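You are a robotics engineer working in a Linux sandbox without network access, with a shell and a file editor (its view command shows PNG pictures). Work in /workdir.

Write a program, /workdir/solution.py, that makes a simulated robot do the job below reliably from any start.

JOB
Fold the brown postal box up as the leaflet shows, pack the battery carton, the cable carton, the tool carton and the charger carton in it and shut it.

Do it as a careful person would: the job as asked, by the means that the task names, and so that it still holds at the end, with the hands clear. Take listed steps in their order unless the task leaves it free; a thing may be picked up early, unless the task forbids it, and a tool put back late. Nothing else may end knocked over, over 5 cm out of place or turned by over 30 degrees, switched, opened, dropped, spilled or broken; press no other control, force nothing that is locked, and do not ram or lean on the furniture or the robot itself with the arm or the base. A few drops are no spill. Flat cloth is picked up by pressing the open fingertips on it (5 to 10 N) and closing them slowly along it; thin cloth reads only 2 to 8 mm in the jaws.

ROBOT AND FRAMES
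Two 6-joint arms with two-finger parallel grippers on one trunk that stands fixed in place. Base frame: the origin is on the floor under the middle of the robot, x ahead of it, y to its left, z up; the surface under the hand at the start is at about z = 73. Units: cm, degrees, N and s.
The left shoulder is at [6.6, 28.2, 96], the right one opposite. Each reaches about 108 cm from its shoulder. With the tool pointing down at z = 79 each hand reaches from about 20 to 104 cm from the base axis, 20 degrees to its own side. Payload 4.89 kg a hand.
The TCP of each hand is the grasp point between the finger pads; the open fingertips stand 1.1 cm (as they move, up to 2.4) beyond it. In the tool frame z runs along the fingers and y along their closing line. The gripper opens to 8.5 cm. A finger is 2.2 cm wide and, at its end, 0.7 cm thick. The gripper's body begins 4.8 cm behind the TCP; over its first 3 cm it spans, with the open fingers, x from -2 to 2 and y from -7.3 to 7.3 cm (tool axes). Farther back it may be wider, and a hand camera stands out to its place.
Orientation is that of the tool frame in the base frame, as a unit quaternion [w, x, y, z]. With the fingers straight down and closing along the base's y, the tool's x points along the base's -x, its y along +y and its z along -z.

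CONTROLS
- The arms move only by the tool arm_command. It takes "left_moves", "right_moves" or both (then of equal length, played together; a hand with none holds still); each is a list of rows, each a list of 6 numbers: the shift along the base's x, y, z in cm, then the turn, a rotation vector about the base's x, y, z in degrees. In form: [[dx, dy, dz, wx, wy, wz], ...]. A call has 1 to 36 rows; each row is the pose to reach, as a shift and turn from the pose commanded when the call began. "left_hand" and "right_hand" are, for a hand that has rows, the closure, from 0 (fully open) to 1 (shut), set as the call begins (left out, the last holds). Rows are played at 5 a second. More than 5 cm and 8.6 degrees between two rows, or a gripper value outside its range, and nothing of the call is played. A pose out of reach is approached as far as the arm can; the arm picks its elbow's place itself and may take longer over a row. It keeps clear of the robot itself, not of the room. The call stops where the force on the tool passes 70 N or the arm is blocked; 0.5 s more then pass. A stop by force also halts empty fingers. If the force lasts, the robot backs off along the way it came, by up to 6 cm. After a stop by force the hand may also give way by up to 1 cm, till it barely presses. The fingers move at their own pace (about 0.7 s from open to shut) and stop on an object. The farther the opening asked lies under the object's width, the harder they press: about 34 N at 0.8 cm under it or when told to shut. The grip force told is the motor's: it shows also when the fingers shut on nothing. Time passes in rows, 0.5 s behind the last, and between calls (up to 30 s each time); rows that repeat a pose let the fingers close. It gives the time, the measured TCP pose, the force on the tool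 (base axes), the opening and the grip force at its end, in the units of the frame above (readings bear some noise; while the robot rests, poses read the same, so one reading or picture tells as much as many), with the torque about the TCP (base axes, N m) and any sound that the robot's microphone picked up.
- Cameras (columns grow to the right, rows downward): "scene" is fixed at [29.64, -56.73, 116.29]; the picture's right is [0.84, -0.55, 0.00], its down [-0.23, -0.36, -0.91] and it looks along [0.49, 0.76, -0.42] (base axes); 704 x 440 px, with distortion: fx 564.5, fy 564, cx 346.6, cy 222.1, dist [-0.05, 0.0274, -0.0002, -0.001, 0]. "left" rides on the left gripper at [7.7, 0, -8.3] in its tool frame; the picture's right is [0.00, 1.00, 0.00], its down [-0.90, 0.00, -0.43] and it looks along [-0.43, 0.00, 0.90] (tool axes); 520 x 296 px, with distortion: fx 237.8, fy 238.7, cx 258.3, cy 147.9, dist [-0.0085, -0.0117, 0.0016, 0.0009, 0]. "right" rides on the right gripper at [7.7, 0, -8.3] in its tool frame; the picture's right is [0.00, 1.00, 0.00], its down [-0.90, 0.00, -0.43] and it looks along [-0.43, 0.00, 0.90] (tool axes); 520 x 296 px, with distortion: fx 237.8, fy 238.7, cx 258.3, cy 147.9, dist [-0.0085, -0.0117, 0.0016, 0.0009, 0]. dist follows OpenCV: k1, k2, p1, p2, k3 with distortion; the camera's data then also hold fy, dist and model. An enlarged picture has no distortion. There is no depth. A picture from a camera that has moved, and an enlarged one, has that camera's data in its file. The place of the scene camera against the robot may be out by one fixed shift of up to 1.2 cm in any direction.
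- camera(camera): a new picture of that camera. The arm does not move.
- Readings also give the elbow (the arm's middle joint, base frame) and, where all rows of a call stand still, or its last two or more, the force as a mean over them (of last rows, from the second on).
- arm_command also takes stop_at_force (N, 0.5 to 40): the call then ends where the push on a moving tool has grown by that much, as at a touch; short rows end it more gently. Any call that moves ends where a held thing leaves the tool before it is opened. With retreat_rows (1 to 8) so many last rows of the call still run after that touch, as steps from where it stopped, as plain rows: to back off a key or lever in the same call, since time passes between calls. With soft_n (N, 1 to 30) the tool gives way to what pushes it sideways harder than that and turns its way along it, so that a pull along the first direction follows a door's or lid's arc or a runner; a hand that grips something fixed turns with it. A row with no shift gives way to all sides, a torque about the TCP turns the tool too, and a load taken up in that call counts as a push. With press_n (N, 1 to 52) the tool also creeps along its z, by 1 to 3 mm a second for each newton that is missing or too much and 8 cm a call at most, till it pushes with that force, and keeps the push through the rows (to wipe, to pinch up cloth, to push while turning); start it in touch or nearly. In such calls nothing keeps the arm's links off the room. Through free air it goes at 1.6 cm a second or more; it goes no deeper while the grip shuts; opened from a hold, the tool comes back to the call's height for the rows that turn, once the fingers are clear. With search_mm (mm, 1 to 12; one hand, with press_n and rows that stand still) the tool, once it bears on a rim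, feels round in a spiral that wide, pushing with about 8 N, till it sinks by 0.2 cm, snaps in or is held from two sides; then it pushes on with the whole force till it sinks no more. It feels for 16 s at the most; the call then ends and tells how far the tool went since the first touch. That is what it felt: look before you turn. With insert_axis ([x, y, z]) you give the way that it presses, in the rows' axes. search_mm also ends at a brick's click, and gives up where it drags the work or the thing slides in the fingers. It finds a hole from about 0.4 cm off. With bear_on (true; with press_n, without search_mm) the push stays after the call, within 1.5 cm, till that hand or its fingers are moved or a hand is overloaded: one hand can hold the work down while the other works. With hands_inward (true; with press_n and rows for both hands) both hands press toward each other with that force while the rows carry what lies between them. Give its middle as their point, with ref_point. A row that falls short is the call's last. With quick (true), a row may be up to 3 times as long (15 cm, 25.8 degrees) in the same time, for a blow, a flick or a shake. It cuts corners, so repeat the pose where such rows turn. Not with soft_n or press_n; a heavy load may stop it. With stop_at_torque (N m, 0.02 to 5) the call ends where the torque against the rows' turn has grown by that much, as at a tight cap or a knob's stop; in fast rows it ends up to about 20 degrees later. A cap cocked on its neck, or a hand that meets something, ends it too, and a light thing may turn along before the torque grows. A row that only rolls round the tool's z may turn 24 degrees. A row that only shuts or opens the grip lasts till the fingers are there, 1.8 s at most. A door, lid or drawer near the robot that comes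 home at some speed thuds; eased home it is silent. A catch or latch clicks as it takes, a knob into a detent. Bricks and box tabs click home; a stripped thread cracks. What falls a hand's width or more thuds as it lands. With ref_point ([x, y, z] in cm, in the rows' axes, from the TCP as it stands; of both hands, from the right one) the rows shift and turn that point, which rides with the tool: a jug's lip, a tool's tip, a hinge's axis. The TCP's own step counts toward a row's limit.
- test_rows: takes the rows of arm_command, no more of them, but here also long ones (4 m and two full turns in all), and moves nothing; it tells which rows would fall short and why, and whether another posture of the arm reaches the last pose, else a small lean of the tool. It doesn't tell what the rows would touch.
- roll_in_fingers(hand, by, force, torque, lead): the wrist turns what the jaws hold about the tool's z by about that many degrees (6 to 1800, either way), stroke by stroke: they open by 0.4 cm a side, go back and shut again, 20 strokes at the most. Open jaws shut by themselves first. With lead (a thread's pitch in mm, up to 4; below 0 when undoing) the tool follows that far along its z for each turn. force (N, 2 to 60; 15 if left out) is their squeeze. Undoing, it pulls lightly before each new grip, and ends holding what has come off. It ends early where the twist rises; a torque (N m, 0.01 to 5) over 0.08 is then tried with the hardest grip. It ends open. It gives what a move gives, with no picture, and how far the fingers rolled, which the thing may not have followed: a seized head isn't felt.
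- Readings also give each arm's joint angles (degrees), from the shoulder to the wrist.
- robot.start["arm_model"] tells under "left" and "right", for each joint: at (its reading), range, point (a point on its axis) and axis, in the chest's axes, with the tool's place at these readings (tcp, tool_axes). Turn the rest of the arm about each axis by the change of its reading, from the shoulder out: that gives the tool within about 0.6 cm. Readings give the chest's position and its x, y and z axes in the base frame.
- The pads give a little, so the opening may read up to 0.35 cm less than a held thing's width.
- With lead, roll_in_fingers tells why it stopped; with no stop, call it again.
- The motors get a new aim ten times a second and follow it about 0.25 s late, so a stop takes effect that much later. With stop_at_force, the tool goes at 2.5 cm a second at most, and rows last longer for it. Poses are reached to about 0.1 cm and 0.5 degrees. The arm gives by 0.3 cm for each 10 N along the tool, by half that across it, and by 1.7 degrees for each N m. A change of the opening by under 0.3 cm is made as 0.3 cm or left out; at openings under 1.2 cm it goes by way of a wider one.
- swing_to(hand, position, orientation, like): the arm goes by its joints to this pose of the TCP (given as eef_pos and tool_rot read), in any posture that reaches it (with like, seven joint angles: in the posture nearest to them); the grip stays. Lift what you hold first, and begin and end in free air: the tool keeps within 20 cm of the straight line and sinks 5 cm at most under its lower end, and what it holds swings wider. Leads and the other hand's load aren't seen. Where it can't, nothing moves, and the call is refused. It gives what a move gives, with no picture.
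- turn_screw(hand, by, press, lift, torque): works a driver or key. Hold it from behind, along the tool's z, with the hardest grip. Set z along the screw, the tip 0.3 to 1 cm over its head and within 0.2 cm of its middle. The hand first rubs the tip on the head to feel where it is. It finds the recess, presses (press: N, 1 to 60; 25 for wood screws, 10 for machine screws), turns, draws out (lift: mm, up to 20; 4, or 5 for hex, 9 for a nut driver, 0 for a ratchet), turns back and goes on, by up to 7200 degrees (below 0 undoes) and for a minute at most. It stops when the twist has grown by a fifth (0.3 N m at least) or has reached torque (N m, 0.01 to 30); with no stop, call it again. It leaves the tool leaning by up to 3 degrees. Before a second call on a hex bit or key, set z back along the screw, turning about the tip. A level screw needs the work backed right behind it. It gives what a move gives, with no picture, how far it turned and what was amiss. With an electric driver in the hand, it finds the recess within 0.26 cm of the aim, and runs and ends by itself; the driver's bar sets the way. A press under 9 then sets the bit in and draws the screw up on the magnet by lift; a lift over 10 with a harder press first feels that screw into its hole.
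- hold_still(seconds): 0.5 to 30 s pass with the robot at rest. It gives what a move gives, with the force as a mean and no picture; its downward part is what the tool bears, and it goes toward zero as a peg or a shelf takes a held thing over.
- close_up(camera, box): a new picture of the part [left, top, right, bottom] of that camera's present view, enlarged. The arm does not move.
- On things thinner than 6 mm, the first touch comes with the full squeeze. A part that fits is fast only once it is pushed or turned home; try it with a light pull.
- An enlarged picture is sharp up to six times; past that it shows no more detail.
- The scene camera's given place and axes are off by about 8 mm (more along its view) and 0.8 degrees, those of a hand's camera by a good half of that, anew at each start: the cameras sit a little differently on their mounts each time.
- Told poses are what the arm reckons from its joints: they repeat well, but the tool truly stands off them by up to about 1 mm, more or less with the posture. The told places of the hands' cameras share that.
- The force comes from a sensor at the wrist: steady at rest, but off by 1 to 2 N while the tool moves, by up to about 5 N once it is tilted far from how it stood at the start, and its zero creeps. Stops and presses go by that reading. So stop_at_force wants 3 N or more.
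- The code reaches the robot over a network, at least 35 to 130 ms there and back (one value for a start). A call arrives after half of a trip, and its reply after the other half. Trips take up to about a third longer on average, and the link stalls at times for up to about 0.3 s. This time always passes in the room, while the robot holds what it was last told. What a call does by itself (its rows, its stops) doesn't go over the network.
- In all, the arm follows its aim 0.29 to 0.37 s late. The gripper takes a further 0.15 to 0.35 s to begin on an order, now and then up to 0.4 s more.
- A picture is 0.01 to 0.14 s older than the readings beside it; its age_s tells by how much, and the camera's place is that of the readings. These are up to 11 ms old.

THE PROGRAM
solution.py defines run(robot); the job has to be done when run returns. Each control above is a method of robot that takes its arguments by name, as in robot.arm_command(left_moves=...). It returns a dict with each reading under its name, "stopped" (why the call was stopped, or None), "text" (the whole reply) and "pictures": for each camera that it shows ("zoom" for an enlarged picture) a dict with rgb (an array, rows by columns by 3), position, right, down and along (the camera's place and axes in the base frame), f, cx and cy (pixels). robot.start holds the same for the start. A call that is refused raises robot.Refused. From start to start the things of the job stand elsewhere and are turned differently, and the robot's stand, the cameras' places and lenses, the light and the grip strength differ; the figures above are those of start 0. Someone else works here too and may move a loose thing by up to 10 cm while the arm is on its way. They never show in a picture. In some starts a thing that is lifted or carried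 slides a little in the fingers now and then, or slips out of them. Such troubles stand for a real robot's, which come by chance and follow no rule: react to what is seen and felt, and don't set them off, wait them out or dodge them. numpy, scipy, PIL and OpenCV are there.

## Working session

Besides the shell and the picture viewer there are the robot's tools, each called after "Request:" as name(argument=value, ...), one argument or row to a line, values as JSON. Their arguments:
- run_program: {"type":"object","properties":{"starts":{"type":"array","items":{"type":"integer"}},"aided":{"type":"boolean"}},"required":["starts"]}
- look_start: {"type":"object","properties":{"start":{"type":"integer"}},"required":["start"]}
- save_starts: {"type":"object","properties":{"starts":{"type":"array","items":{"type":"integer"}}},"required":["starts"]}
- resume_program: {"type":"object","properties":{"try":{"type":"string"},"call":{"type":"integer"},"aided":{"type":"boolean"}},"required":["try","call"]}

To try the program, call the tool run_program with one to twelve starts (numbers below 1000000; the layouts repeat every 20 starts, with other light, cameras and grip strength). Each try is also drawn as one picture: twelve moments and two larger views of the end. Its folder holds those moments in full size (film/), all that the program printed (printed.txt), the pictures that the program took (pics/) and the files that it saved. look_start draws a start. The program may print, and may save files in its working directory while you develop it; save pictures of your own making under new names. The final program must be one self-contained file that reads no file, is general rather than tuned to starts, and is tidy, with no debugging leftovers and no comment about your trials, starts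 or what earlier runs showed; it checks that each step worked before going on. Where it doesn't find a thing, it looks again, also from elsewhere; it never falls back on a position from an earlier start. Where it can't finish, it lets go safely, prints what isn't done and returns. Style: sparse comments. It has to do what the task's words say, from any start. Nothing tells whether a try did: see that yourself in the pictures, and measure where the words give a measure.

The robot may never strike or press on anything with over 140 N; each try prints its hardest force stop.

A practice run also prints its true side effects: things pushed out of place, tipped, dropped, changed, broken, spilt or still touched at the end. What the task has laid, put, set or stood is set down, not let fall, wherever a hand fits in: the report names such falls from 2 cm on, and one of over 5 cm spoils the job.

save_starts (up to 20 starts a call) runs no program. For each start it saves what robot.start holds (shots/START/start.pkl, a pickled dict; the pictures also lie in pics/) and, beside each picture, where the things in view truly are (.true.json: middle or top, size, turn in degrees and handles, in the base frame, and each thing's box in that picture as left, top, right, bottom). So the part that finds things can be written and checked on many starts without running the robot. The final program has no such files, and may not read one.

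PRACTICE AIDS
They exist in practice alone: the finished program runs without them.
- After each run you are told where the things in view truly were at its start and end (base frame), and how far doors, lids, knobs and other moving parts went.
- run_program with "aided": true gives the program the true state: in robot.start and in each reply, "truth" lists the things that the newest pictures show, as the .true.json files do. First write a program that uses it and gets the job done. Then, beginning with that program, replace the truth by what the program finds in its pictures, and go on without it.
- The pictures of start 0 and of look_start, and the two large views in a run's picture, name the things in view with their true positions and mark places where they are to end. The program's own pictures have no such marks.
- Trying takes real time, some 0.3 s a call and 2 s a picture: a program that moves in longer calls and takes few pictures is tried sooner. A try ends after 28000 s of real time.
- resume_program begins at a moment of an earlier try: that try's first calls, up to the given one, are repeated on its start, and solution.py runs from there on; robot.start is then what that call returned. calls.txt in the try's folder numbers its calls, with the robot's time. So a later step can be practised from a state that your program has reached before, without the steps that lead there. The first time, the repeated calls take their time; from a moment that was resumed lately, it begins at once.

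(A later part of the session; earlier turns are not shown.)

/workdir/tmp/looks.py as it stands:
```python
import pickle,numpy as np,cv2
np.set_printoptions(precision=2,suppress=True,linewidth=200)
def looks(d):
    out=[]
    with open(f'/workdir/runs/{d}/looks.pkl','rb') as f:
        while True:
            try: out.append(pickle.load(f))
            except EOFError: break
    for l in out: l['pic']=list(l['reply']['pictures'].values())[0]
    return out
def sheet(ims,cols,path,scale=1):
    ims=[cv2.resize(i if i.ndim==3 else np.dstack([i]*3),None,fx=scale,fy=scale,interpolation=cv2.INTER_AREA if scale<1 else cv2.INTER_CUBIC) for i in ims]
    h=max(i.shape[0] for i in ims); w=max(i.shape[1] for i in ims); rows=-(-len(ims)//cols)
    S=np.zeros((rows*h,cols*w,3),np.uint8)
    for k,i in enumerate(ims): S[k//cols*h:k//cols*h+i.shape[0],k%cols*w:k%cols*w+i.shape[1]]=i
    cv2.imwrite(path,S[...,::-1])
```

```bash
cd /workdir && cat src/f_fold.py src/g_lid.py
```

```text
SIDE, WING, FLAP, FRONT, LID_LENGTH = 4.87, 4.06, 4.05, 10.32, 15.4
UPRIGHT = {"near side": 90, "far side": 90}
ROLLED = ["front wall", "wall top", "inner wall"]
LEAFLET_GAP = 19.0
FINGER_ROOM = {"near side": rectangle(-17.5, 0, -7.5, 5), "far side": rectangle(0, 17.5, -8, 8),
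               "ears": rectangle(-13.5, 13.5, -13.5, 13.5), "front wall": rectangle(-2.5, 2.5, -22.5, 0)}
SIDE_GRIP = tips_at(-8.67, -2.5, 2.5, leaning(-V, 33, -V))


def with_children(name):
    return [name] + [child for child, panel in PANELS.items() if panel.parent == name]


def way_between(start, goal, count):
    return [Frame(*(start.origin + t * (goal.origin - start.origin))[:2], start.yaw + t * (goal.yaw - start.yaw), start.side)
            for t in np.linspace(0, 1, count + 1)[1:]]


def edge_pose(crease, point, axes):
    """Pose with the leading lower edge of the shut fingertips at a point."""
    lead = np.sign(axes[:, 0] @ crease.inward) * 1.1
    return point - axes @ [lead, 0, fingertip_reach(0)], axes


def push_pose(crease, length, offset, axes, angle, drop=1.0):
    """The flank of the shut fingers on a panel's outside, their tips `drop` past its edge."""
    normal = crease.normal(angle)
    if axes[:, 2] @ normal < 0:
        point = crease.outside(angle, length) + drop * axes[:, 2]
    else:
        point = crease.outside(angle, length - drop) - 0.7 * abs(axes[:, 1] @ normal) * normal
    return edge_pose(crease, point + offset, axes)


class Folder(Packer):
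    """Steps 2 to 6 of the leaflet: the tray."""

    def pry(self, hand, name, length, offset, camera_side, newtons, angle):
        """Lifts a flat panel by pressing on its cut edge and following the arc."""
        crease, axes, holder = Crease(name), tool_axes(-Z, camera_side), self.other(hand)
        holding = self.aim(holder)
        braced = shifted(holding, 0.5 * newtons * GIVE * crease.out)

        def at(a, inward):
            return edge_pose(crease, crease.outside(a, length - inward) + offset - 0.1 * Z, axes)

        self.travel({hand: shifted(at(0, -0.6), 3.2 * Z)}, {hand: 0})
        self.sink(hand, shifted(at(0, -0.6), 0.6 * Z))
        overlap = 0.7 * newtons * GIVE
        approach = [shifted(at(0, -0.4), 0.25 * Z), shifted(at(0, -0.1), 0.25 * Z), at(0, -0.1), at(0, -0.1)]
        self.move({hand: approach + [at(0, overlap)], holder: [holding] * 4 + [braced]}, step=0.7, rest=1)
        for _ in range(3):
            missing = newtons - self.force(hand) @ crease.out
            if -0.2 * newtons < missing < 0.08 * newtons:
                break
            overlap += 0.9 * GIVE * missing
            self.move({hand: [at(0, overlap)]}, rest=1)
        self.move({hand: [at(a, overlap * min(1, 1.6 - a / 50)) for a in steps(0, angle, 25 / length)]}, rest=2)
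        lifted = self.force(hand) @ crease.out > 0.14 * newtons
        self.move({hand: [at(0.7 * angle, 0.2 * overlap), at(0.45 * angle, -0.1), at(0.3 * angle, -0.8)],
                   holder: [holding]}, step=0.8)
        return lifted

    def bend(self, hand, name, length, offset, camera_side, angle, dwell):
        """Pushes a lifted panel over; the longer the dwell, the less it springs back."""
        crease = Crease(name)
        axes = leaning(crease.out, 15, camera_side)
        arc = [push_pose(crease, length, offset, axes, a) for a in steps(21, angle, 9)]
        start = shifted(arc[0], 0.8 * crease.out)
        if self.aim(hand)[0][2] > CLEAR:
            self.travel({hand: start}, {hand: 0})
        self.move({hand: [start] + arc}, step=2.5, rest=dwell)
        self.move({hand: [push_pose(crease, length, offset, axes, a) for a in steps(angle, 0.4 * angle, 16)]})

    def raise_panel(self, hand, name, length, pry_v, bend_v, angle, dwell, wanted):
        """Pries a panel up and bends it until it rests at the wanted angle or more."""
        crease = Crease(name)
        camera_side = -U if crease.out[0] else crease.out
        look_v = self.aim(self.other(hand))[0][1] + 13 * self.end(hand)[1]
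        for attempt in range(4):
            standing = self.angles.get(name, 0)
            if standing >= wanted:
                return
            if standing > 0.7 * wanted:
                angle = min(angle + 1.3 * (wanted - standing) + 4, 172)
            if standing > 0.7 * wanted or self.pry(hand, name, length, pry_v * V, camera_side, 19 + attempt, 54):
                self.bend(hand, name, length, bend_v * V, camera_side, angle, dwell)
            self.look(hand, look_v, with_children(name), 4 * crease.out[0] - 1)
        if self.angles[name] < wanted:
            raise Failed(f"the {name} does not stay up")

    def take_side(self):
        """The front hand pinches the near side wall."""
        self.travel({self.front: shifted(SIDE_GRIP, 4 * Z), self.rear: self.aside(self.rear)}, {self.front: 2.6}, 11)
        self.look(self.rear, 14)
        self.step_aside(self.rear)
        self.move({self.front: [shifted(SIDE_GRIP, 3.5 * Z)]})
        self.sink(self.front, SIDE_GRIP)
        if not 0.12 < self.grip(self.front, 0) < 0.7:
            raise Failed("the side wall is not between the fingers")

    def leave_side(self):
        self.grip(self.front, 2.4)
        self.move({self.front: [shifted(SIDE_GRIP, -5 * SIDE_GRIP[1][:, 2])]})

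    def slide_to(self, goal):
        """Slides the box to the goal frame by its near side wall."""
        if apart(self.box, goal, PANELS["lid"].outline) < 1:
            return
        self.take_side()
        self.arms.move({self.front: [frame.world_pose(SIDE_GRIP) for frame in way_between(self.box, goal, 10)]}, step=1.2)
        self.box = goal
        self.leave_side()

    def square_to_leaflet(self, y, gap=LEAFLET_GAP):
        return Frame(*self.leaflet.to_world([-gap, y - self.leaflet.to_world(-gap * U)[1], 0])[:2],
                     self.leaflet.yaw, self.box.side)

    def pull_clear(self):
        """Makes room for a hand between the blank and the leaflet, by a way that passes the cartons."""
        lying = [panel.outline for name, panel in PANELS.items() if name not in with_children("near side")]
        needed = [outline for name, outline in FINGER_ROOM.items() if name != "near side"]
        middle = self.box.to_world(7 * V)[1] - 7 * self.box.side

        def merit(shift):
            way = way_between(self.box, self.square_to_leaflet(middle + shift), 5)
            gaps = [min(self.room(carton, way, lying), self.room(carton, way[-1:], needed)) for carton in self.places]
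            return sum(2 + min(gap, 1.5) ** 0.5 for gap in gaps if gap >= 0.1) - 0.05 * abs(shift)

        goal = self.square_to_leaflet(middle + max(steps(-5, 5, 0.5), key=merit))
        self.make_room(lying, way_between(self.box, goal, 5))
        self.slide_to(goal)

    def raise_side(self, hand, name):
        away = self.end(hand)[1]
        self.make_room([FINGER_ROOM[name]])
        self.hold(self.other(hand), -3.5 * away, 35, 45, 9 * away)
        self.raise_panel(hand, name, SIDE, -2.5 * away, 5.5 * away, 152, 45, 78)
        self.let_go(self.other(hand))

    def raise_sides(self):
        if self.angles.get("near side", 0) < 78:
            self.raise_side(self.front, "near side")
        self.pull_clear()
        self.raise_side(self.nearer_hand(self.box.to_world(17 * U)), "far side")

    def fold_ear(self, hand, name, angle):
        crease = Crease(name, UPRIGHT)

        def at(a):
            normal, facing = crease.normal(a), crease.normal(np.clip(a, 0, 135))
            axes = leaning(-normal, 12, -crease.up[0] * facing)
            corners = tip_corners() @ axes.T
            middle = corners.mean(0)
            return crease.outside(a, 4.0) + 0.85 * Z - middle - ((corners - middle) @ normal).max() * normal, axes

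        self.travel({hand: at(-30)}, {hand: 0})
        self.move({hand: [at(a) for a in steps(-22, angle, 8)]}, rest=15)
        self.move({hand: [at(a) for a in steps(angle, 78, 8)]})

    def fold_ears(self, end):
        names = [f"near {end} ear", f"far {end} ear"]
        if self.leaflet.clearance(self.box.to_world(FINGER_ROOM["ears"])).min() < 2:
            self.pull_clear()
        self.make_room([FINGER_ROOM["ears"]])
        if end == "front":
            hand = self.front
            self.hold(self.rear, 3.5, 35, 35, -10)
        else:
            hand = self.rear
            self.hold(self.front, -10.5, 25, 25, 10, width=6)
        for attempt in range(3):
            for name in names:
                if self.angles.get(name, 0) < 60:
                    self.fold_ear(hand, name, 159 + 3 * attempt)
                    self.angles[name] = 90
            self.look(hand, 10 * self.end(hand)[1], [*UPRIGHT, *names])
            if min(self.angles[name] for name in names) >= 60:
                return self.let_go(self.other(hand))
        raise Failed(f"the {end} ears do not stay in")

    def roll_front(self):
        """Front wall up, its top over the ears, the inner wall down behind them."""
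        hand, crease = self.front, Crease("front wall")

        def inner_tip(v, z, width):
            return tips_at(0, v - width / 2, z, DOWN, width)

        self.make_room([FINGER_ROOM["front wall"]])
        self.hold(self.rear, 1.5, 30, 35, -13)
        if self.angles.get("front wall", 0) < 25:
            if not any(self.pry(hand, "front wall", FRONT, 0 * U, -V, newtons, 40) for newtons in (11, 13, 15)):
                raise Failed("the front wall does not lift")
        arc = [push_pose(crease, FRONT - 0.15, 0 * U, leaning(-V, 12, -V), a, 0.5 + a / 45) for a in steps(7, 90, 7)]
        self.move({hand: [shifted(arc[0], -V)] + arc}, step=2.5, rest=15)
        start = crease.outside(35, 8.8)
        self.move({hand: arc[-1:3:-2] + [inner_tip(start[1] - 3.5, start[2], 0)]})
        self.move({hand: [inner_tip(p[1] - 1.6, p[2], 0) for p in (crease.outside(a, 8.8) for a in steps(45, 90, 9))]})
        self.move({hand: [inner_tip(-8.86 + 4.0 * sin(a) - 0.15 * cos(a), 5.06 + 4.0 * cos(a) + 0.3 * sin(a), 0)
                          for a in steps(10, 90, 20)]}, step=0.5)
        for width in (1.5, 3.0, 4.6):
            self.move({hand: [inner_tip(-4.6, 5.36, width)]}, {hand: width}, step=0.4)
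        for a, width in ((15, 4.6), (35, 4.0), (50, 3.3), (65, 2.5)):
            self.move({hand: [inner_tip(-7.46 + 3.3 * cos(a) + 0.15 * sin(a), 5.06 - 3.3 * sin(a) + 0.15 * cos(a), width)]},
                      {hand: width}, step=0.6)
        self.move({hand: [tips_at(0, -7.0, 0.7, DOWN, 2.6)]}, step=0.5)
        self.move({hand: [tips_at(0, -7.4, 0.7, DOWN, 2)]}, {hand: 0}, step=0.15)
        # The tabs drag on the bottom; rocking the pinched wall outward lets them slip home.
        for _ in range(4):
            width = self.arms.width(hand)
            v = -8.51 + width / 2
            self.move({hand: [tips_at(0, v, 0.9, leaning(-V, 10), width)]}, step=0.3)
            self.move({hand: [tips_at(0, v, 0.7, DOWN, width)]}, step=0.3)
            if self.arms.width(hand) < 1.1:
                break
        else:
            raise Failed("the inner wall does not close")
        self.move({hand: [tips_at(0, -7.8, 1.2, DOWN, 3)]}, {hand: 3}, rest=3)
        seat = tips_at(0, -7.3, 5.3, DOWN)
        self.move({hand: [shifted(seat, 1.5 * Z)]})
        self.travel({hand: shifted(seat, 0.7 * Z)}, {hand: 0})
        self.press(hand, seat, 20)
        self.move({hand: [self.aim(hand)]}, rest=15)
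        self.let_go(hand)
        if self.arms.clicks < 2:
            raise Failed("the tabs did not click into their slots")
        self.angles.update(dict.fromkeys([*UPRIGHT, *ROLLED], 90))
        self.let_go(self.rear)


LID = Crease("lid", {"back wall": 90})
WINGS = ["near wing", "far wing"]
HINGED = ["back wall", "lid"]
WINGS_FREE, WINGS_IN, WALLS_FREE = 11.2, 7.95, 9.4


def corner_pose(side, opening, outer, radius=11.3, width=4.5):
    """One fingertip on the lid, which is `opening` degrees ajar, the other beside a wing at |u| = outer."""
    out, rearward = (15, 0) if side > 0 else (30, 20)
    along, normal = LID.along(30), -LID.normal(30)
    wrist = unit([side * sin(out) / cos(out), sin(rearward) / cos(rearward), 1])
    inward = wrist * (normal @ wrist) - normal
    across = unit(np.cross(wrist, inward))
    dip = sin(35) / np.linalg.norm(inward)
    closing = dip * unit(inward) + np.sqrt(1 - dip ** 2) * across * np.sign(across[0] * side)
    flank = np.cross(closing, wrist)
    on_lid = np.outer([-1.1, 1.1], flank) - wrist * fingertip_reach(width) - closing * width / 2
    on_wing = on_lid + closing * width
    touch = on_lid[np.argmin(on_lid @ normal)]
    spot = (LID.outside(30, radius) + along * ((touch - on_wing.mean(0)) @ along)
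            + U * (touch[0] + side * (outer - (side * on_wing[:, 0]).min())))
    follow = turn(U, min(60 - opening, 25))
    return (LID.origin + turn(U, 60 - opening) @ (spot - LID.origin) - follow @ touch,
            follow @ tool_axes(-wrist, -np.sign(flank[0]) * flank))


def tuck_pose(opening, deeper=0.0):
    axes = leaning(-V, 40)
    corners = tip_corners() @ axes.T
    flap = Crease("flap", {"back wall": 88, "lid": 92 - opening})
    return flap.outside(106, 1.9) + 2 * U + deeper * V - corners[corners[:, 1].argmax()] * [0, 1, 1], axes


def lowered(pose, opening, width=4.5):
    """A corner pose carried round the lid's hinge until it holds the lid at this opening."""
    tips = pose[0] + tip_corners(width) @ pose[1].T - LID.origin
    tips = np.r_[tips, tips - np.outer(tip_corners(0)[:, 1], pose[1][:, 1])]
    tips = tips[np.argsort(abs(tips[:, 0]))[:4]]
    angles = np.degrees(np.arctan2(tips[:, 2] - CARD / 2, -tips[:, 1]))
    tip = tips[angles.argmin()]
    return shifted(pose, turn(U, angles.min() - opening) @ tip - tip - 0.1 * Z)


class Closer(Folder):
    """Steps 7 to 9 of the leaflet. The wings are left springy: their rub on the sides holds the lid shut."""

    def opening(self):
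        return 180 - sum(self.angles.get(name, 0) for name in HINGED)

    def centre_box(self):
        """Brings the box within easy reach of both hands."""
        gap = np.clip(self.leaflet.origin[0] - 66, LEAFLET_GAP, LEAFLET_GAP + 3.5)
        self.slide_to(self.square_to_leaflet(-12 * self.box.side, gap))

    def crease_wings(self):
        self.centre_box()
        self.hold(self.front, 16.5, 25, 45, 29)
        for name in WINGS:
            self.raise_panel(self.rear, name, WING, 21.5, 24, 102, 2, 42)
        self.let_go(self.front)

    def crease_flap(self):
        self.hold(self.front, 21, 20, 45, 34)
        self.raise_panel(self.rear, "flap", FLAP, 0, 0, 162, 25, 75)
        self.let_go(self.front)

    def lift_lid(self):
        """Lifts the flat lid by its flap, so that a finger gets behind it."""
        hand, hinge = self.rear, Crease("back wall").origin
        pinch = tips_at(0, 28.1, 2.0, leaning(-V, 7))

        def at(a):
            return hinge + turn(U, a) @ (pinch[0] - hinge + a / 150 * V), turn(U, a) @ pinch[1]

        self.travel({hand: shifted(pinch, -3 * pinch[1][:, 2])}, {hand: 3.0})
        self.sink(hand, pinch)
        if not 0.12 < self.grip(hand, 0) < 0.7:
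            raise Failed("the flap is not between the fingers")
        self.move({hand: [at(a) for a in steps(0, 46, 5)]}, rest=10)
        self.move({hand: [at(a) for a in steps(46, 18, 5)]})
        self.grip(hand, 3)
        self.move({hand: [shifted(at(18), -3.5 * at(18)[1][:, 2])]})

    def raise_back(self):
        """The rear hand pushes the back wall up and the lid over, and stays there."""
        hand, axes = self.rear, leaning(V, 20, V)
        self.take_side()
        if self.opening() > 165:
            self.lift_lid()
        bent = max(self.angles.get("lid", 0), 0)
        arc = [push_pose(Crease("lid", {"back wall": min(a - bent, 90)}), LID_LENGTH, -4 * U, axes, max(a - 90, bent), 2.0)
               for a in steps(max(168 - self.opening(), 8), 127.5, 7)]
        self.travel({hand: shifted(arc[0], 2 * V)}, {hand: 0})
        self.move({hand: arc}, step=2.5, rest=10)
        self.leave_side()
        self.angles.update({"back wall": 90, "lid": 36})
        self.move({self.front: [tips_at(-3, -14, 14, DOWN)]})
        self.look(self.front, -17, ["lid"], height=28)
        if abs(self.opening() - 54) > 12:
            raise Failed("the lid did not come over")

    def wings_in(self):
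        """Each hand takes a corner of the lid, squeezes its wing in and brings the lid down."""
        near, far = self.rear, self.front

        def both(stages, step, guard=None):
            return self.move({hand: [corner_pose(side, *stage) for stage in stages]
                              for hand, side in ((near, -1), (far, 1))}, step=step, guard=guard)

        ready = {hand: corner_pose(side, 63, WINGS_FREE, 12.6) for hand, side in ((near, -1), (far, 1))}
        self.move({far: [tips_at(2, -13, 18, ready[far][1]), tips_at(8, -8, 21, ready[far][1])]}, {far: 4.5})
        self.travel({far: shifted(ready[far], 3.5 * V + Z)}, height=23)
        self.move({far: [ready[far]]}, step=1.2)
        self.move({near: [shifted(self.aim(near), 3.5 * V)]}, step=1.2)
        self.move({near: [shifted(ready[near], 4 * V)]}, {near: 4.5})
        self.move({near: [ready[near]]}, step=1.2)
        both([(59, WINGS_FREE, 12.2), (58, WINGS_IN)], 0.4)
        if both([(opening, WINGS_IN) for opening in steps(54, 24, 5)], 0.5, guard=15):
            raise Failed("a wing catches on the box")
        both([(24, WALLS_FREE)], 0.4)
        self.move({far: [shifted(self.aim(far), -5 * self.aim(far)[1][:, 2])]})
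        self.angles.update({"lid": 65, **dict.fromkeys(WINGS, 88)})
        self.look(far, -16, ["lid"], height=26)

    def tuck_flap(self):
        """One hand lowers the lid while the other steers the flap behind the front wall and pushes it home."""
        near, far = self.rear, self.front
        corner, top = corner_pose(-1, 24, WALLS_FREE), tips_at(2, -5.5, 5.1, leaning(-V, 30))
        self.travel({far: tuck_pose(22, -2.5)}, {far: 0}, 15)
        self.move({near: [lowered(corner, 22)]}, step=0.4)
        self.move({near: [lowered(corner, a) for a in (22, 17)], far: [tuck_pose(a) for a in (22, 17)]}, step=0.4)
        for deeper in (0, 0.25, 0.5):
            clear = [shifted(tuck_pose(12.5), 2 * Z - 2 * V), shifted(top, 5 * Z - 4 * V), shifted(top, 4.5 * Z)]
            self.move({near: [lowered(corner, a) for a in (17, 13, 11)],
                       far: [tuck_pose(a, deeper) for a in (17, 13, 12.5)]}, step=0.4, guard=14)
            self.move({far: clear})
            if not self.move({far: [top]}, step=0.4, guard=10) or self.pose(far)[0][2] < top[0][2] + 0.4:
                break
            self.move({near: [lowered(corner, 17)], far: clear[::-1] + [tuck_pose(17, -2)]})
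        else:
            raise Failed("the flap does not go in")
        self.move({near: [shifted(self.aim(near), 5 * Z)]}, step=1)
        self.step_aside(near)
        self.move({far: [top]}, rest=20)
        self.move({far: [shifted(top, 5 * Z)]}, step=0.8)

    def shut(self):
        if self.opening() > 26:
            self.centre_box()
            self.raise_back()
            self.wings_in()
        else:
            self.travel({self.rear: corner_pose(-1, 26, WALLS_FREE)}, {self.rear: 4.5}, 18)
        self.tuck_flap()
        self.angles.update(dict.fromkeys([*HINGED, "flap"], 90))
        pictures = [self.view(self.front, [-1, -14, 0], 30), self.view(self.rear, [-1, 14, 0], 28)]
        self.box, self.angles = self.eyes.box(pictures, self.box, self.angles, [*HINGED, *WINGS, "flap"])
        if self.opening() > 6 or min(self.angles[name] for name in [*HINGED, *WINGS, "flap"]) < 70:
            raise Failed("the lid does not stay shut")


def run(robot):
    job = Closer(robot)
    plan = [("find the box", job.survey, ()),
            ("raise the sides", job.raise_sides, with_children("near side") + with_children("far side")),
            ("fold the front ears in", lambda: job.fold_ears("front"), ["near front ear", "far front ear"]),
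            ("fold the back ears in", lambda: job.fold_ears("back"), ["near back ear", "far back ear"]),
            ("roll the front wall over", job.roll_front, ROLLED),
            ("pack the cartons", job.pack, ()),
            ("crease the lid's wings", job.crease_wings, WINGS),
            ("crease the lid's flap", job.crease_flap, ["flap"]),
            ("shut the lid", job.shut, [*HINGED, *WINGS])]
    for number, (name, step, loose) in enumerate(plan):
        if not job.attempt(name, step, loose):
            print("Not done:", ", ".join(name for name, _, _ in plan[number:]))
            return
    print("The box is folded, packed and shut.")
```

```bash
cd /workdir && cat dev/spy.py dev/fake.py tmp/lib.py
```

```text
import builtins, pickle, sys, time
LOG=open("log.txt","w",buffering=1)
def dbg(*a): builtins.print(*a,file=LOG)
def print(*a): dbg('PRINT',*a); builtins.print(*a)
np.set_printoptions(precision=2,suppress=True,linewidth=200)
SH={'left side':'Ls','right side':'Rs','left front ear':'LFe','right front ear':'RFe','left back ear':'LBe','right back ear':'RBe','front wall':'F','wall top':'T','inner wall':'I','back wall':'B','lid':'Lid','left lid wing':'Lw','right lid wing':'Rw','lid flap':'Fl'}
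def where():
    f=sys._getframe(2); out=[]
    while f and f.f_code.co_name not in ('attempt','run','main'):
        if f.f_code.co_name not in ('move','<lambda>','<listcomp>','<genexpr>','f','w'): out.append(f.f_code.co_name)
        f=f.f_back
    return '.'.join(out[:3][::-1])
class Spy:
    def __init__(s,robot):
        s._r=robot; s.start=robot.start; s.Refused=robot.Refused; s.n=0; s.T={}; s.last=robot.start; s.note(robot.start); s.prev={}; s.sounds=[]; s.pos={}
        global SPY; SPY=s; pickle.dump(robot.start,open('start.pkl','wb'))
    def note(s,r):
        t=r.get('truth',[]); t=t.get('things',[]) if isinstance(t,dict) else t
        for x in t: s.T[x['name']]=x; x['n']=s.n
    def __getattr__(s,name):
        def f(**kw):
            r=getattr(s._r,name)(**kw); s.n+=1; s.note(r)
            if 'left_eef_pos' in r: s.last=r
            with open('rec.pkl','ab') as fh: pickle.dump((s.n,name,kw,{k:v for k,v in r.items() if k!='pictures'}),fh)
            if name=='arm_command':
                s.sounds+=[l[:120] for l in r['text'].split('\n') if not l.startswith(('left_','right_','chest','clock','stops so'))]; s.state(where())
            if name=='camera':
                J=JOB; fr=lambda b:(*b.origin[:2],b.yaw,b.side,b.origin[2])
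                with open('looks.pkl','ab') as fh: pickle.dump(dict(kind=where(),hand=kw['camera'],reply=r,n=s.n,T=dict(s.T),box=fr(J.box),angles=dict(J.angles),mounts=J.eyes.mounts,greys=J.eyes.greys,leaflet=J.leaflet and fr(J.leaflet),places={c.name:fr(p) for c,p in J.places.items()},aim=dict(J.arms.aim),zero=dict(J.arms.zero),clicks=J.arms.clicks),fh)
            return r
        return f
    def state(s,tag=''):
        b=s.T.get('brown postal box')
        a={v:round(s.T['brown postal box '+k]['now']) for k,v in SH.items() if 'brown postal box '+k in s.T}
        ch=' '.join(f'{k}={v}' for k,v in a.items() if abs(v-s.prev.get(k,0))>0)
        s.prev.update({k:v for k,v in a.items() if abs(v-s.prev.get(k,0))>0})
        for k,t in s.T.items():
            if k.endswith(('carton','leaflet')) or k=='brown postal box':
                p=np.r_[t['centre'],t['yaw']/10,t.get('tilt',0)/10]
                if abs(p-s.pos.get(k,p+1)).max()>.15: ch+=' %s[%.1f %.1f %.1f %.0f%s]'%(k[:4],*t['centre'],t['yaw'],' tilt%d'%t['tilt'] if t.get('tilt') else ''); s.pos[k]=p
        L=s.last
        dbg(f"#{s.n} t={L['clock']:.0f} {tag}:",ch,*[h[0].upper()+'(%.0f %.0f %.0f|%.1f)'%(*L[h+'_ft_force'],L[h+'_grip_width']) for h in HANDS],*s.sounds); s.sounds=[]
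def wrap(cls,name,after):
    g=getattr(cls,name)
    def w(self,*a,**k):
        r=g(self,*a,**k); after(self,r,*a); return r
    setattr(cls,name,w)
def _job(self,r,*a):
    global JOB; JOB=self
def _fit(self,r,P,b0,ang,loose=(),*a):
    b,ang,share=r; t=SPY.T.get('brown postal box')
    dbg('  FIT',where(),'%.2f [%.1f %.1f %.1f]'%(share,*b.origin[:2],b.yaw),'err %s'%(b.origin-t['centre'])[:2] if t else '',' '.join(''.join(x[0] for x in n.split())+'=%.0f'%ang[n] for n in loose))
def _find(self,r,*a):
    t=SPY.T.get(self.name); dbg('  FIND',where(),self.name[:4],'%.2f'%r[0],r[1].origin,'%.0f'%r[1].yaw,'err %s'%(r[1].origin+[0,0,self.height/2]-t['centre']) if t else '')
wrap(Bench,'__init__',_job); wrap(BoxModel,'fit',_fit); wrap(Carton,'find',_find)
_run=run
def run(robot):
    try: globals().get('main',_run)(Spy(robot))
    except Exception:
        import traceback; dbg('CRASH',traceback.format_exc()[-900:])
"""kinematic dry run: clearance between hands/arms, table and leaflet; joint ranges"""
import traceback,sys,pickle,json,numpy as np,importlib.util,os
from scipy.spatial.transform import Rotation as Rot
from scipy.spatial import cKDTree
def boxpts(c,h,R=np.eye(3),s=.6):
    g=[np.linspace(-a,a,max(2,int(2*a/s)+2)) for a in h]
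    P=np.stack(np.meshgrid(*g),-1).reshape(-1,3); P=P[(np.abs(np.abs(P)-h)<1e-6).any(1)]
    return P@R.T+c
def link(a,b,hx,r):
    a=np.array([0,*a]);b=np.array([0,*b]);d=b-a;L=np.linalg.norm(d);d/=L
    return boxpts((a+b)/2,np.array([hx,r,L/2+r*.8]),np.column_stack([[1,0,0],np.cross(d,[1,0,0]),d]))
_c={}
def hand(w):
    w=round(w,1)
    if w in _c: return _c[w]
    tip=np.sqrt(5.75**2-(w/2-.57)**2)-3.32; yf=w/2+.75; zf=tip-4.45
    th=np.arctan2(yf-1.32,zf+7.75)-np.arctan2(3.7,4.4)
    dy,dz=3.15*np.cos(th)-.41*np.sin(th),-3.15*np.sin(th)-.41*np.cos(th)
    H=[boxpts([0,w/2+.35,tip-1.875],np.array([1.1,.35,1.875])),link((w/2+.95,tip-.9),(w/2+2.6,tip-5.1),.9,.35),link((w/2+2.55,tip-5.1),(3.06+dy,-8.35+dz),1.35,.55),link((yf,zf),(1.32,-7.75),1.95,.6)]
    H=np.vstack(H); H=np.vstack([H,H*[1,-1,1]])
    a=np.linspace(0,6.28,40)
    cyl=np.array([[r*np.cos(t),r*np.sin(t),z] for z,r in [(z,3.3) for z in np.arange(-6.3,-9,-.7)]+[(z,4.1) for z in np.arange(-9,-30.5,-.7)] for t in a])
    _c[w]=np.vstack([H,cyl,boxpts([8.1,0,-10],np.array([2.1,2.2,1.8])),boxpts([5,0,-11.5],np.array([1.5,1,.8])),boxpts([-4.5,0,-10.3],np.array([1.1,1.7,2.4]))]); return _c[w]
def fk(m,q):
    R=np.eye(3);t=np.zeros(3);pts=[];axs=[]
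    for p,a,d in zip(m['point'],m['axis'],np.array(q)-m['at']):
        p=np.array(p);a=np.array(a); pts.append(R@p+t); axs.append(R@a)
        Q=Rot.from_rotvec(np.radians(d)*a).as_matrix(); t=t+R@(p-Q@p); R=R@Q
    o=np.array([0,0,96.])
    return R@m['tcp']+t+o,R@np.array(m['tool_axes']).T,np.array(pts)+o,np.array(axs)
def ik(m,q,p,R):
    q=np.array(q,float)
    for i in range(20):
        t,Q,pts,axs=fk(m,q); e=np.r_[p-t,30*Rot.from_matrix(R@Q.T).as_rotvec()]
        if np.linalg.norm(e)<.02: break
        J=np.vstack([np.cross(axs,t-pts).T,30*axs.T]); q+=np.degrees(np.linalg.solve(J.T@J+.5*np.eye(7),J.T@e)); q[3]=max(q[3],3)
    return q,np.linalg.norm(e),pts
class Fake:
    class Refused(Exception): pass
    def __init__(s,n,leaf=None):
        s.start=pickle.load(open(f'/workdir/shots/{n}/start.pkl','rb')); T={}
        for c in ('scene','left','right'):
            for t in json.load(open(f'/workdir/shots/{n}/pics/000_{c}.true.json'))['things']: T[t['name']]=t
        s.start['truth']=list(T.values()); s.m=s.start['arm_model']; s.q={h:s.m[h]['at'] for h in s.m}
        s.p={h:(np.array(s.start[h+'_eef_pos']),np.diag([-1.,1,-1])) for h in s.m}; s.w={h:8.52 for h in s.m}; s.t=0; s.n=0
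        s.leaf=T['postal box leaflet']['centre'][0]-9.65 if 'postal box leaflet' in T else T['brown postal box']['centre'][0]+18; s.lines=[]
    def reply(s):
        r=dict(s.start); r['clock']=s.t; r['text']=''
        for h in s.m:
            x,y,z,w=Rot.from_matrix(s.p[h][1]).as_quat(); r[h+'_eef_pos']=list(s.p[h][0]); r[h+'_tool_rot']=[w,x,y,z]; r[h+'_grip_width']=s.w[h]; r[h+'_joint angles']=list(s.q[h])
        return r
    def camera(s,**k): return s.reply()
    close_up=hold_still=camera
    def arm_command(s,**k):
        s.n+=1; p0=dict(s.p); N=max(len(k.get(h+'_moves',[])) for h in s.m); assert N<=36
        for h in s.m:
            if h+'_hand' in k: s.w[h]=8.52*(1-k[h+'_hand'])
        hh=lf=aa=99; bad=set()
        for i in range(N):
            C={};A={}
            for h in s.m:
                if h+'_moves' in k:
                    r=np.array(k[h+'_moves'][i]); new=(p0[h][0]+r[:3],Rot.from_rotvec(np.radians(r[3:])).as_matrix()@p0[h][1])
                    assert np.linalg.norm(new[0]-s.p[h][0])<=5 and np.degrees(Rot.from_matrix(new[1]@s.p[h][1].T).magnitude())<=8.6
                    s.p[h]=new
                s.q[h],e,pts=ik(s.m[h],s.q[h],*s.p[h]); rg=np.array(s.m[h]['range'])
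                if e>.1: bad.add(h+' reach')
                for j in (0,1,3,4,5,6):
                    if not rg[j,0]+5<=s.q[h][j]<=rg[j,1]-5: bad.add(f'{h} j{j}')
                C[h]=hand(s.w[h])@s.p[h][1].T+s.p[h][0]
                w3=s.p[h][0]-24.2*s.p[h][1][:,2]
                A[h]=np.vstack([np.linspace(a,b,8) for a,b in ((pts[3],pts[4]),(pts[4],pts[5]),(pts[5],w3))])
                X=C[h][C[h][:,2]<100]
                lf=min(lf,LEAF.clearance(C[h]).min(),LEAF.clearance(A[h]).min()-5)
            hh=min(hh,cKDTree(C['left']).query(C['right'][::2],distance_upper_bound=9)[0].min())
            aa=min(aa,cKDTree(A['left']).query(A['right'])[0].min()-10)
        s.t+=N*.2+.7
        if hh<1.5 or lf<1 or aa<3 or bad: print('.'.join([f.name for f in traceback.extract_stack() if f.name not in ('move','<module>','run','attempt','arm_command','<lambda>')][-3:]),f'call {s.n} t={s.t:.0f} hands {hh:.1f} arms {aa:.1f} leaflet {lf:.1f}',*bad)
        return s.reply()
if __name__=='__main__':
    os.chdir('/workdir/tmp'); sys.path.insert(0,'.'); import lib as m
    n=int(sys.argv[1]); st,T=m.shot(n); LEAF=None
    for d in m.SURVEYS:
        if int(d[9:])%20==n:
            L,b=m.ready(d); T={**L[7]['T'],**T}; LEAF=m.Leaflet.find([l['P'] for l in L[:8]],b.to_world([0,7,0])+20*m.U)[1]
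    b=m.tbox(T); B=m.Closer
    def survey(s):
        s.pair(m.AHEAD.origin,27,55); s.closer_pairs(b); s.box=b; s.rear,s.front=m.HANDS[::b.side]; s.leaflet=LEAF; s.places={c:m.tcarton(T,c) for c in m.CARTONS}; s.arms.clicks=2
    B.survey=survey; m.Eyes.picture=lambda *a:None
    m.Eyes.box=lambda s,P,box,ang,loose:(box,{**ang,**{k:90 for k in loose[:1] if k not in ang}})
    B.spot=lambda *a:True; B.offset_in_hand=lambda *a:np.zeros(3); B.force=lambda s,h:np.zeros(3); B.press=lambda s,h,p,n:s.move({h:[p]}); m.GIVE=0.002
    P=B.pry; B.pry=lambda *a:[P(*a)]
    W=m.Arms.width; m.Arms.width=lambda s,h:W(s,h)+(.3 if W(s,h)<1 else 1.1)
    D=B.deliver; R=B.release
    def deliver(s,h,c,spot): print('deliver',h,c.name,spot); D(s,h,c,spot)
    def release(s,h,c): R(s,h,c); s.places[c]=m.Frame(*s.places[c].origin[:2],s.box.yaw,z=73.3)
    B.deliver=deliver; B.release=release
    r=Fake(n); m.run(r); print('calls',r.n,'time',r.t)
import glob,json,pickle,sys,time
from looks import *
for f in sorted(glob.glob('/workdir/src/[a-y]*.py')): exec(compile(open(f).read(),f,'exec'))
def shot(n):
    st=pickle.load(open(f'/workdir/shots/{n}/start.pkl','rb')); T={}
    for f in glob.glob(f'/workdir/shots/{n}/pics/*.true.json'):
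        t=json.load(open(f)); t=t['things'] if isinstance(t,dict) else t
        T.update({x['name']:x for x in t})
    return st,T
def tbox(T):
    b=T['brown postal box']; return Frame(*b['centre'][:2],(b['yaw']+90)%180-90,1 if abs(b['yaw'])<90 else -1)
def hands_of(r):
    return [(h,(np.array(r[h+'_eef_pos']),Rotation.from_quat(np.roll(r[h+'_tool_rot'],-1)).as_matrix()),r[h+'_grip_width']) for h in HANDS]
def run_looks(d):
    from rec import load
    R={n:r for n,_,_,r in load(d) if 'left_eef_pos' in r}; L=looks(d)
    for l in L:
        l['r']=R[max(n for n in R if n<l['n'])]; l['P']=Picture(l['pic'],l['hand'],hands_of(l['r']))
    return L
SH=['left side','right side','left front ear','right front ear','left back ear','right back ear','front wall','wall top','inner wall','back wall','lid','left lid wing','right lid wing','lid flap']
def tangles(T):
    a,b=('near','far')[::tbox(T).side]
    return {k.replace('left',a).replace('right',b).replace('lid wing','wing').replace('lid flap','flap'):T['brown postal box '+k]['now'] for k in SH if 'brown postal box '+k in T}
def fine_box(T):
    b=T['brown postal box']; f=tbox(T); fr=panel_frames(tangles(T)); A=[[0,0]]; B=[b['centre'][:2]]; a,c=('near','far')[::f.side]
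    for k in SH:
        t=T.get('brown postal box '+k); n=k.replace('left',a).replace('right',c).replace('lid flap','flap')
        if t and (t['n']==b['n'] or b['n']<14) and 'ear' not in k and 'wing' not in k:
            p=fr[n][0]@PANELS[n].crease+fr[n][1]
            if np.linalg.norm(f.to_world(p)[:2]-t['pivot'][:2])<.4: A.append(p[:2]); B.append(t['pivot'][:2])
    A=np.c_[A,np.zeros(len(A))]
    r=least_squares(lambda p:np.r_[(Frame(*p,f.side).to_world(A)[:,:2]-B).ravel(),(p[2]-f.yaw)*.1],[*f.origin[:2],f.yaw]).x
    return Frame(*r,f.side)
SURVEYS=sorted(d.split('/')[-1] for d in glob.glob('/workdir/runs/029_*')+glob.glob('/workdir/runs/034_*'))
def calibrated(d):
    import os
    L=run_looks(d); f=f'/workdir/runs/{d}/cal.pkl'
    if not os.path.exists(f):
        M=BoxModel(); P=[l['P'] for l in L[:8]]; mounts={h:np.zeros(6) for h in HANDS}
        b=M.fit(P,M.search(P[:2],Frame(62,0,0,1),{},36,range(-60,61,4),(1,-1)),{},(),mounts,(10,6,3,2))[0]
        pickle.dump((mounts,(*b.origin[:2],b.yaw,b.side)),open(f,'wb'))
    mounts,b=pickle.load(open(f,'rb'))
    for l in L: l['P'].mount(mounts[l['hand']])
    return L,Frame(*b),mounts
def ready(d):
    import os
    f=f'/workdir/runs/{d}/ready.pkl'
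    if not os.path.exists(f):
        L,b,m=calibrated(d)
        pickle.dump({h:np.median([l['P'].grey for l in L[:8] if l['hand']==h],0) for h in HANDS},open(f,'wb'))
    grey=pickle.load(open(f,'rb')); m,b=pickle.load(open(f'/workdir/runs/{d}/cal.pkl','rb'))
    from rec import load
    R={n:r for n,_,_,r in load(d) if 'left_eef_pos' in r}; L=looks(d)
    for l in L:
        l['r']=R[max(n for n in R if n<l['n'])]; l['P']=Picture(l['pic'],l['hand'],hands_of(l['r']),grey[l['hand']]); l['P'].mount(m[l['hand']])
    return L,Frame(*b)
def tcarton(T,c):
    t=T[c.name]; return Frame(*t['centre'][:2],t['yaw']+90,z=t['centre'][2]-c.height/2)
def cerr(a,t): return np.r_[t.to_local(a.origin)[:2],(a.yaw-t.yaw+90)%180-90]
```

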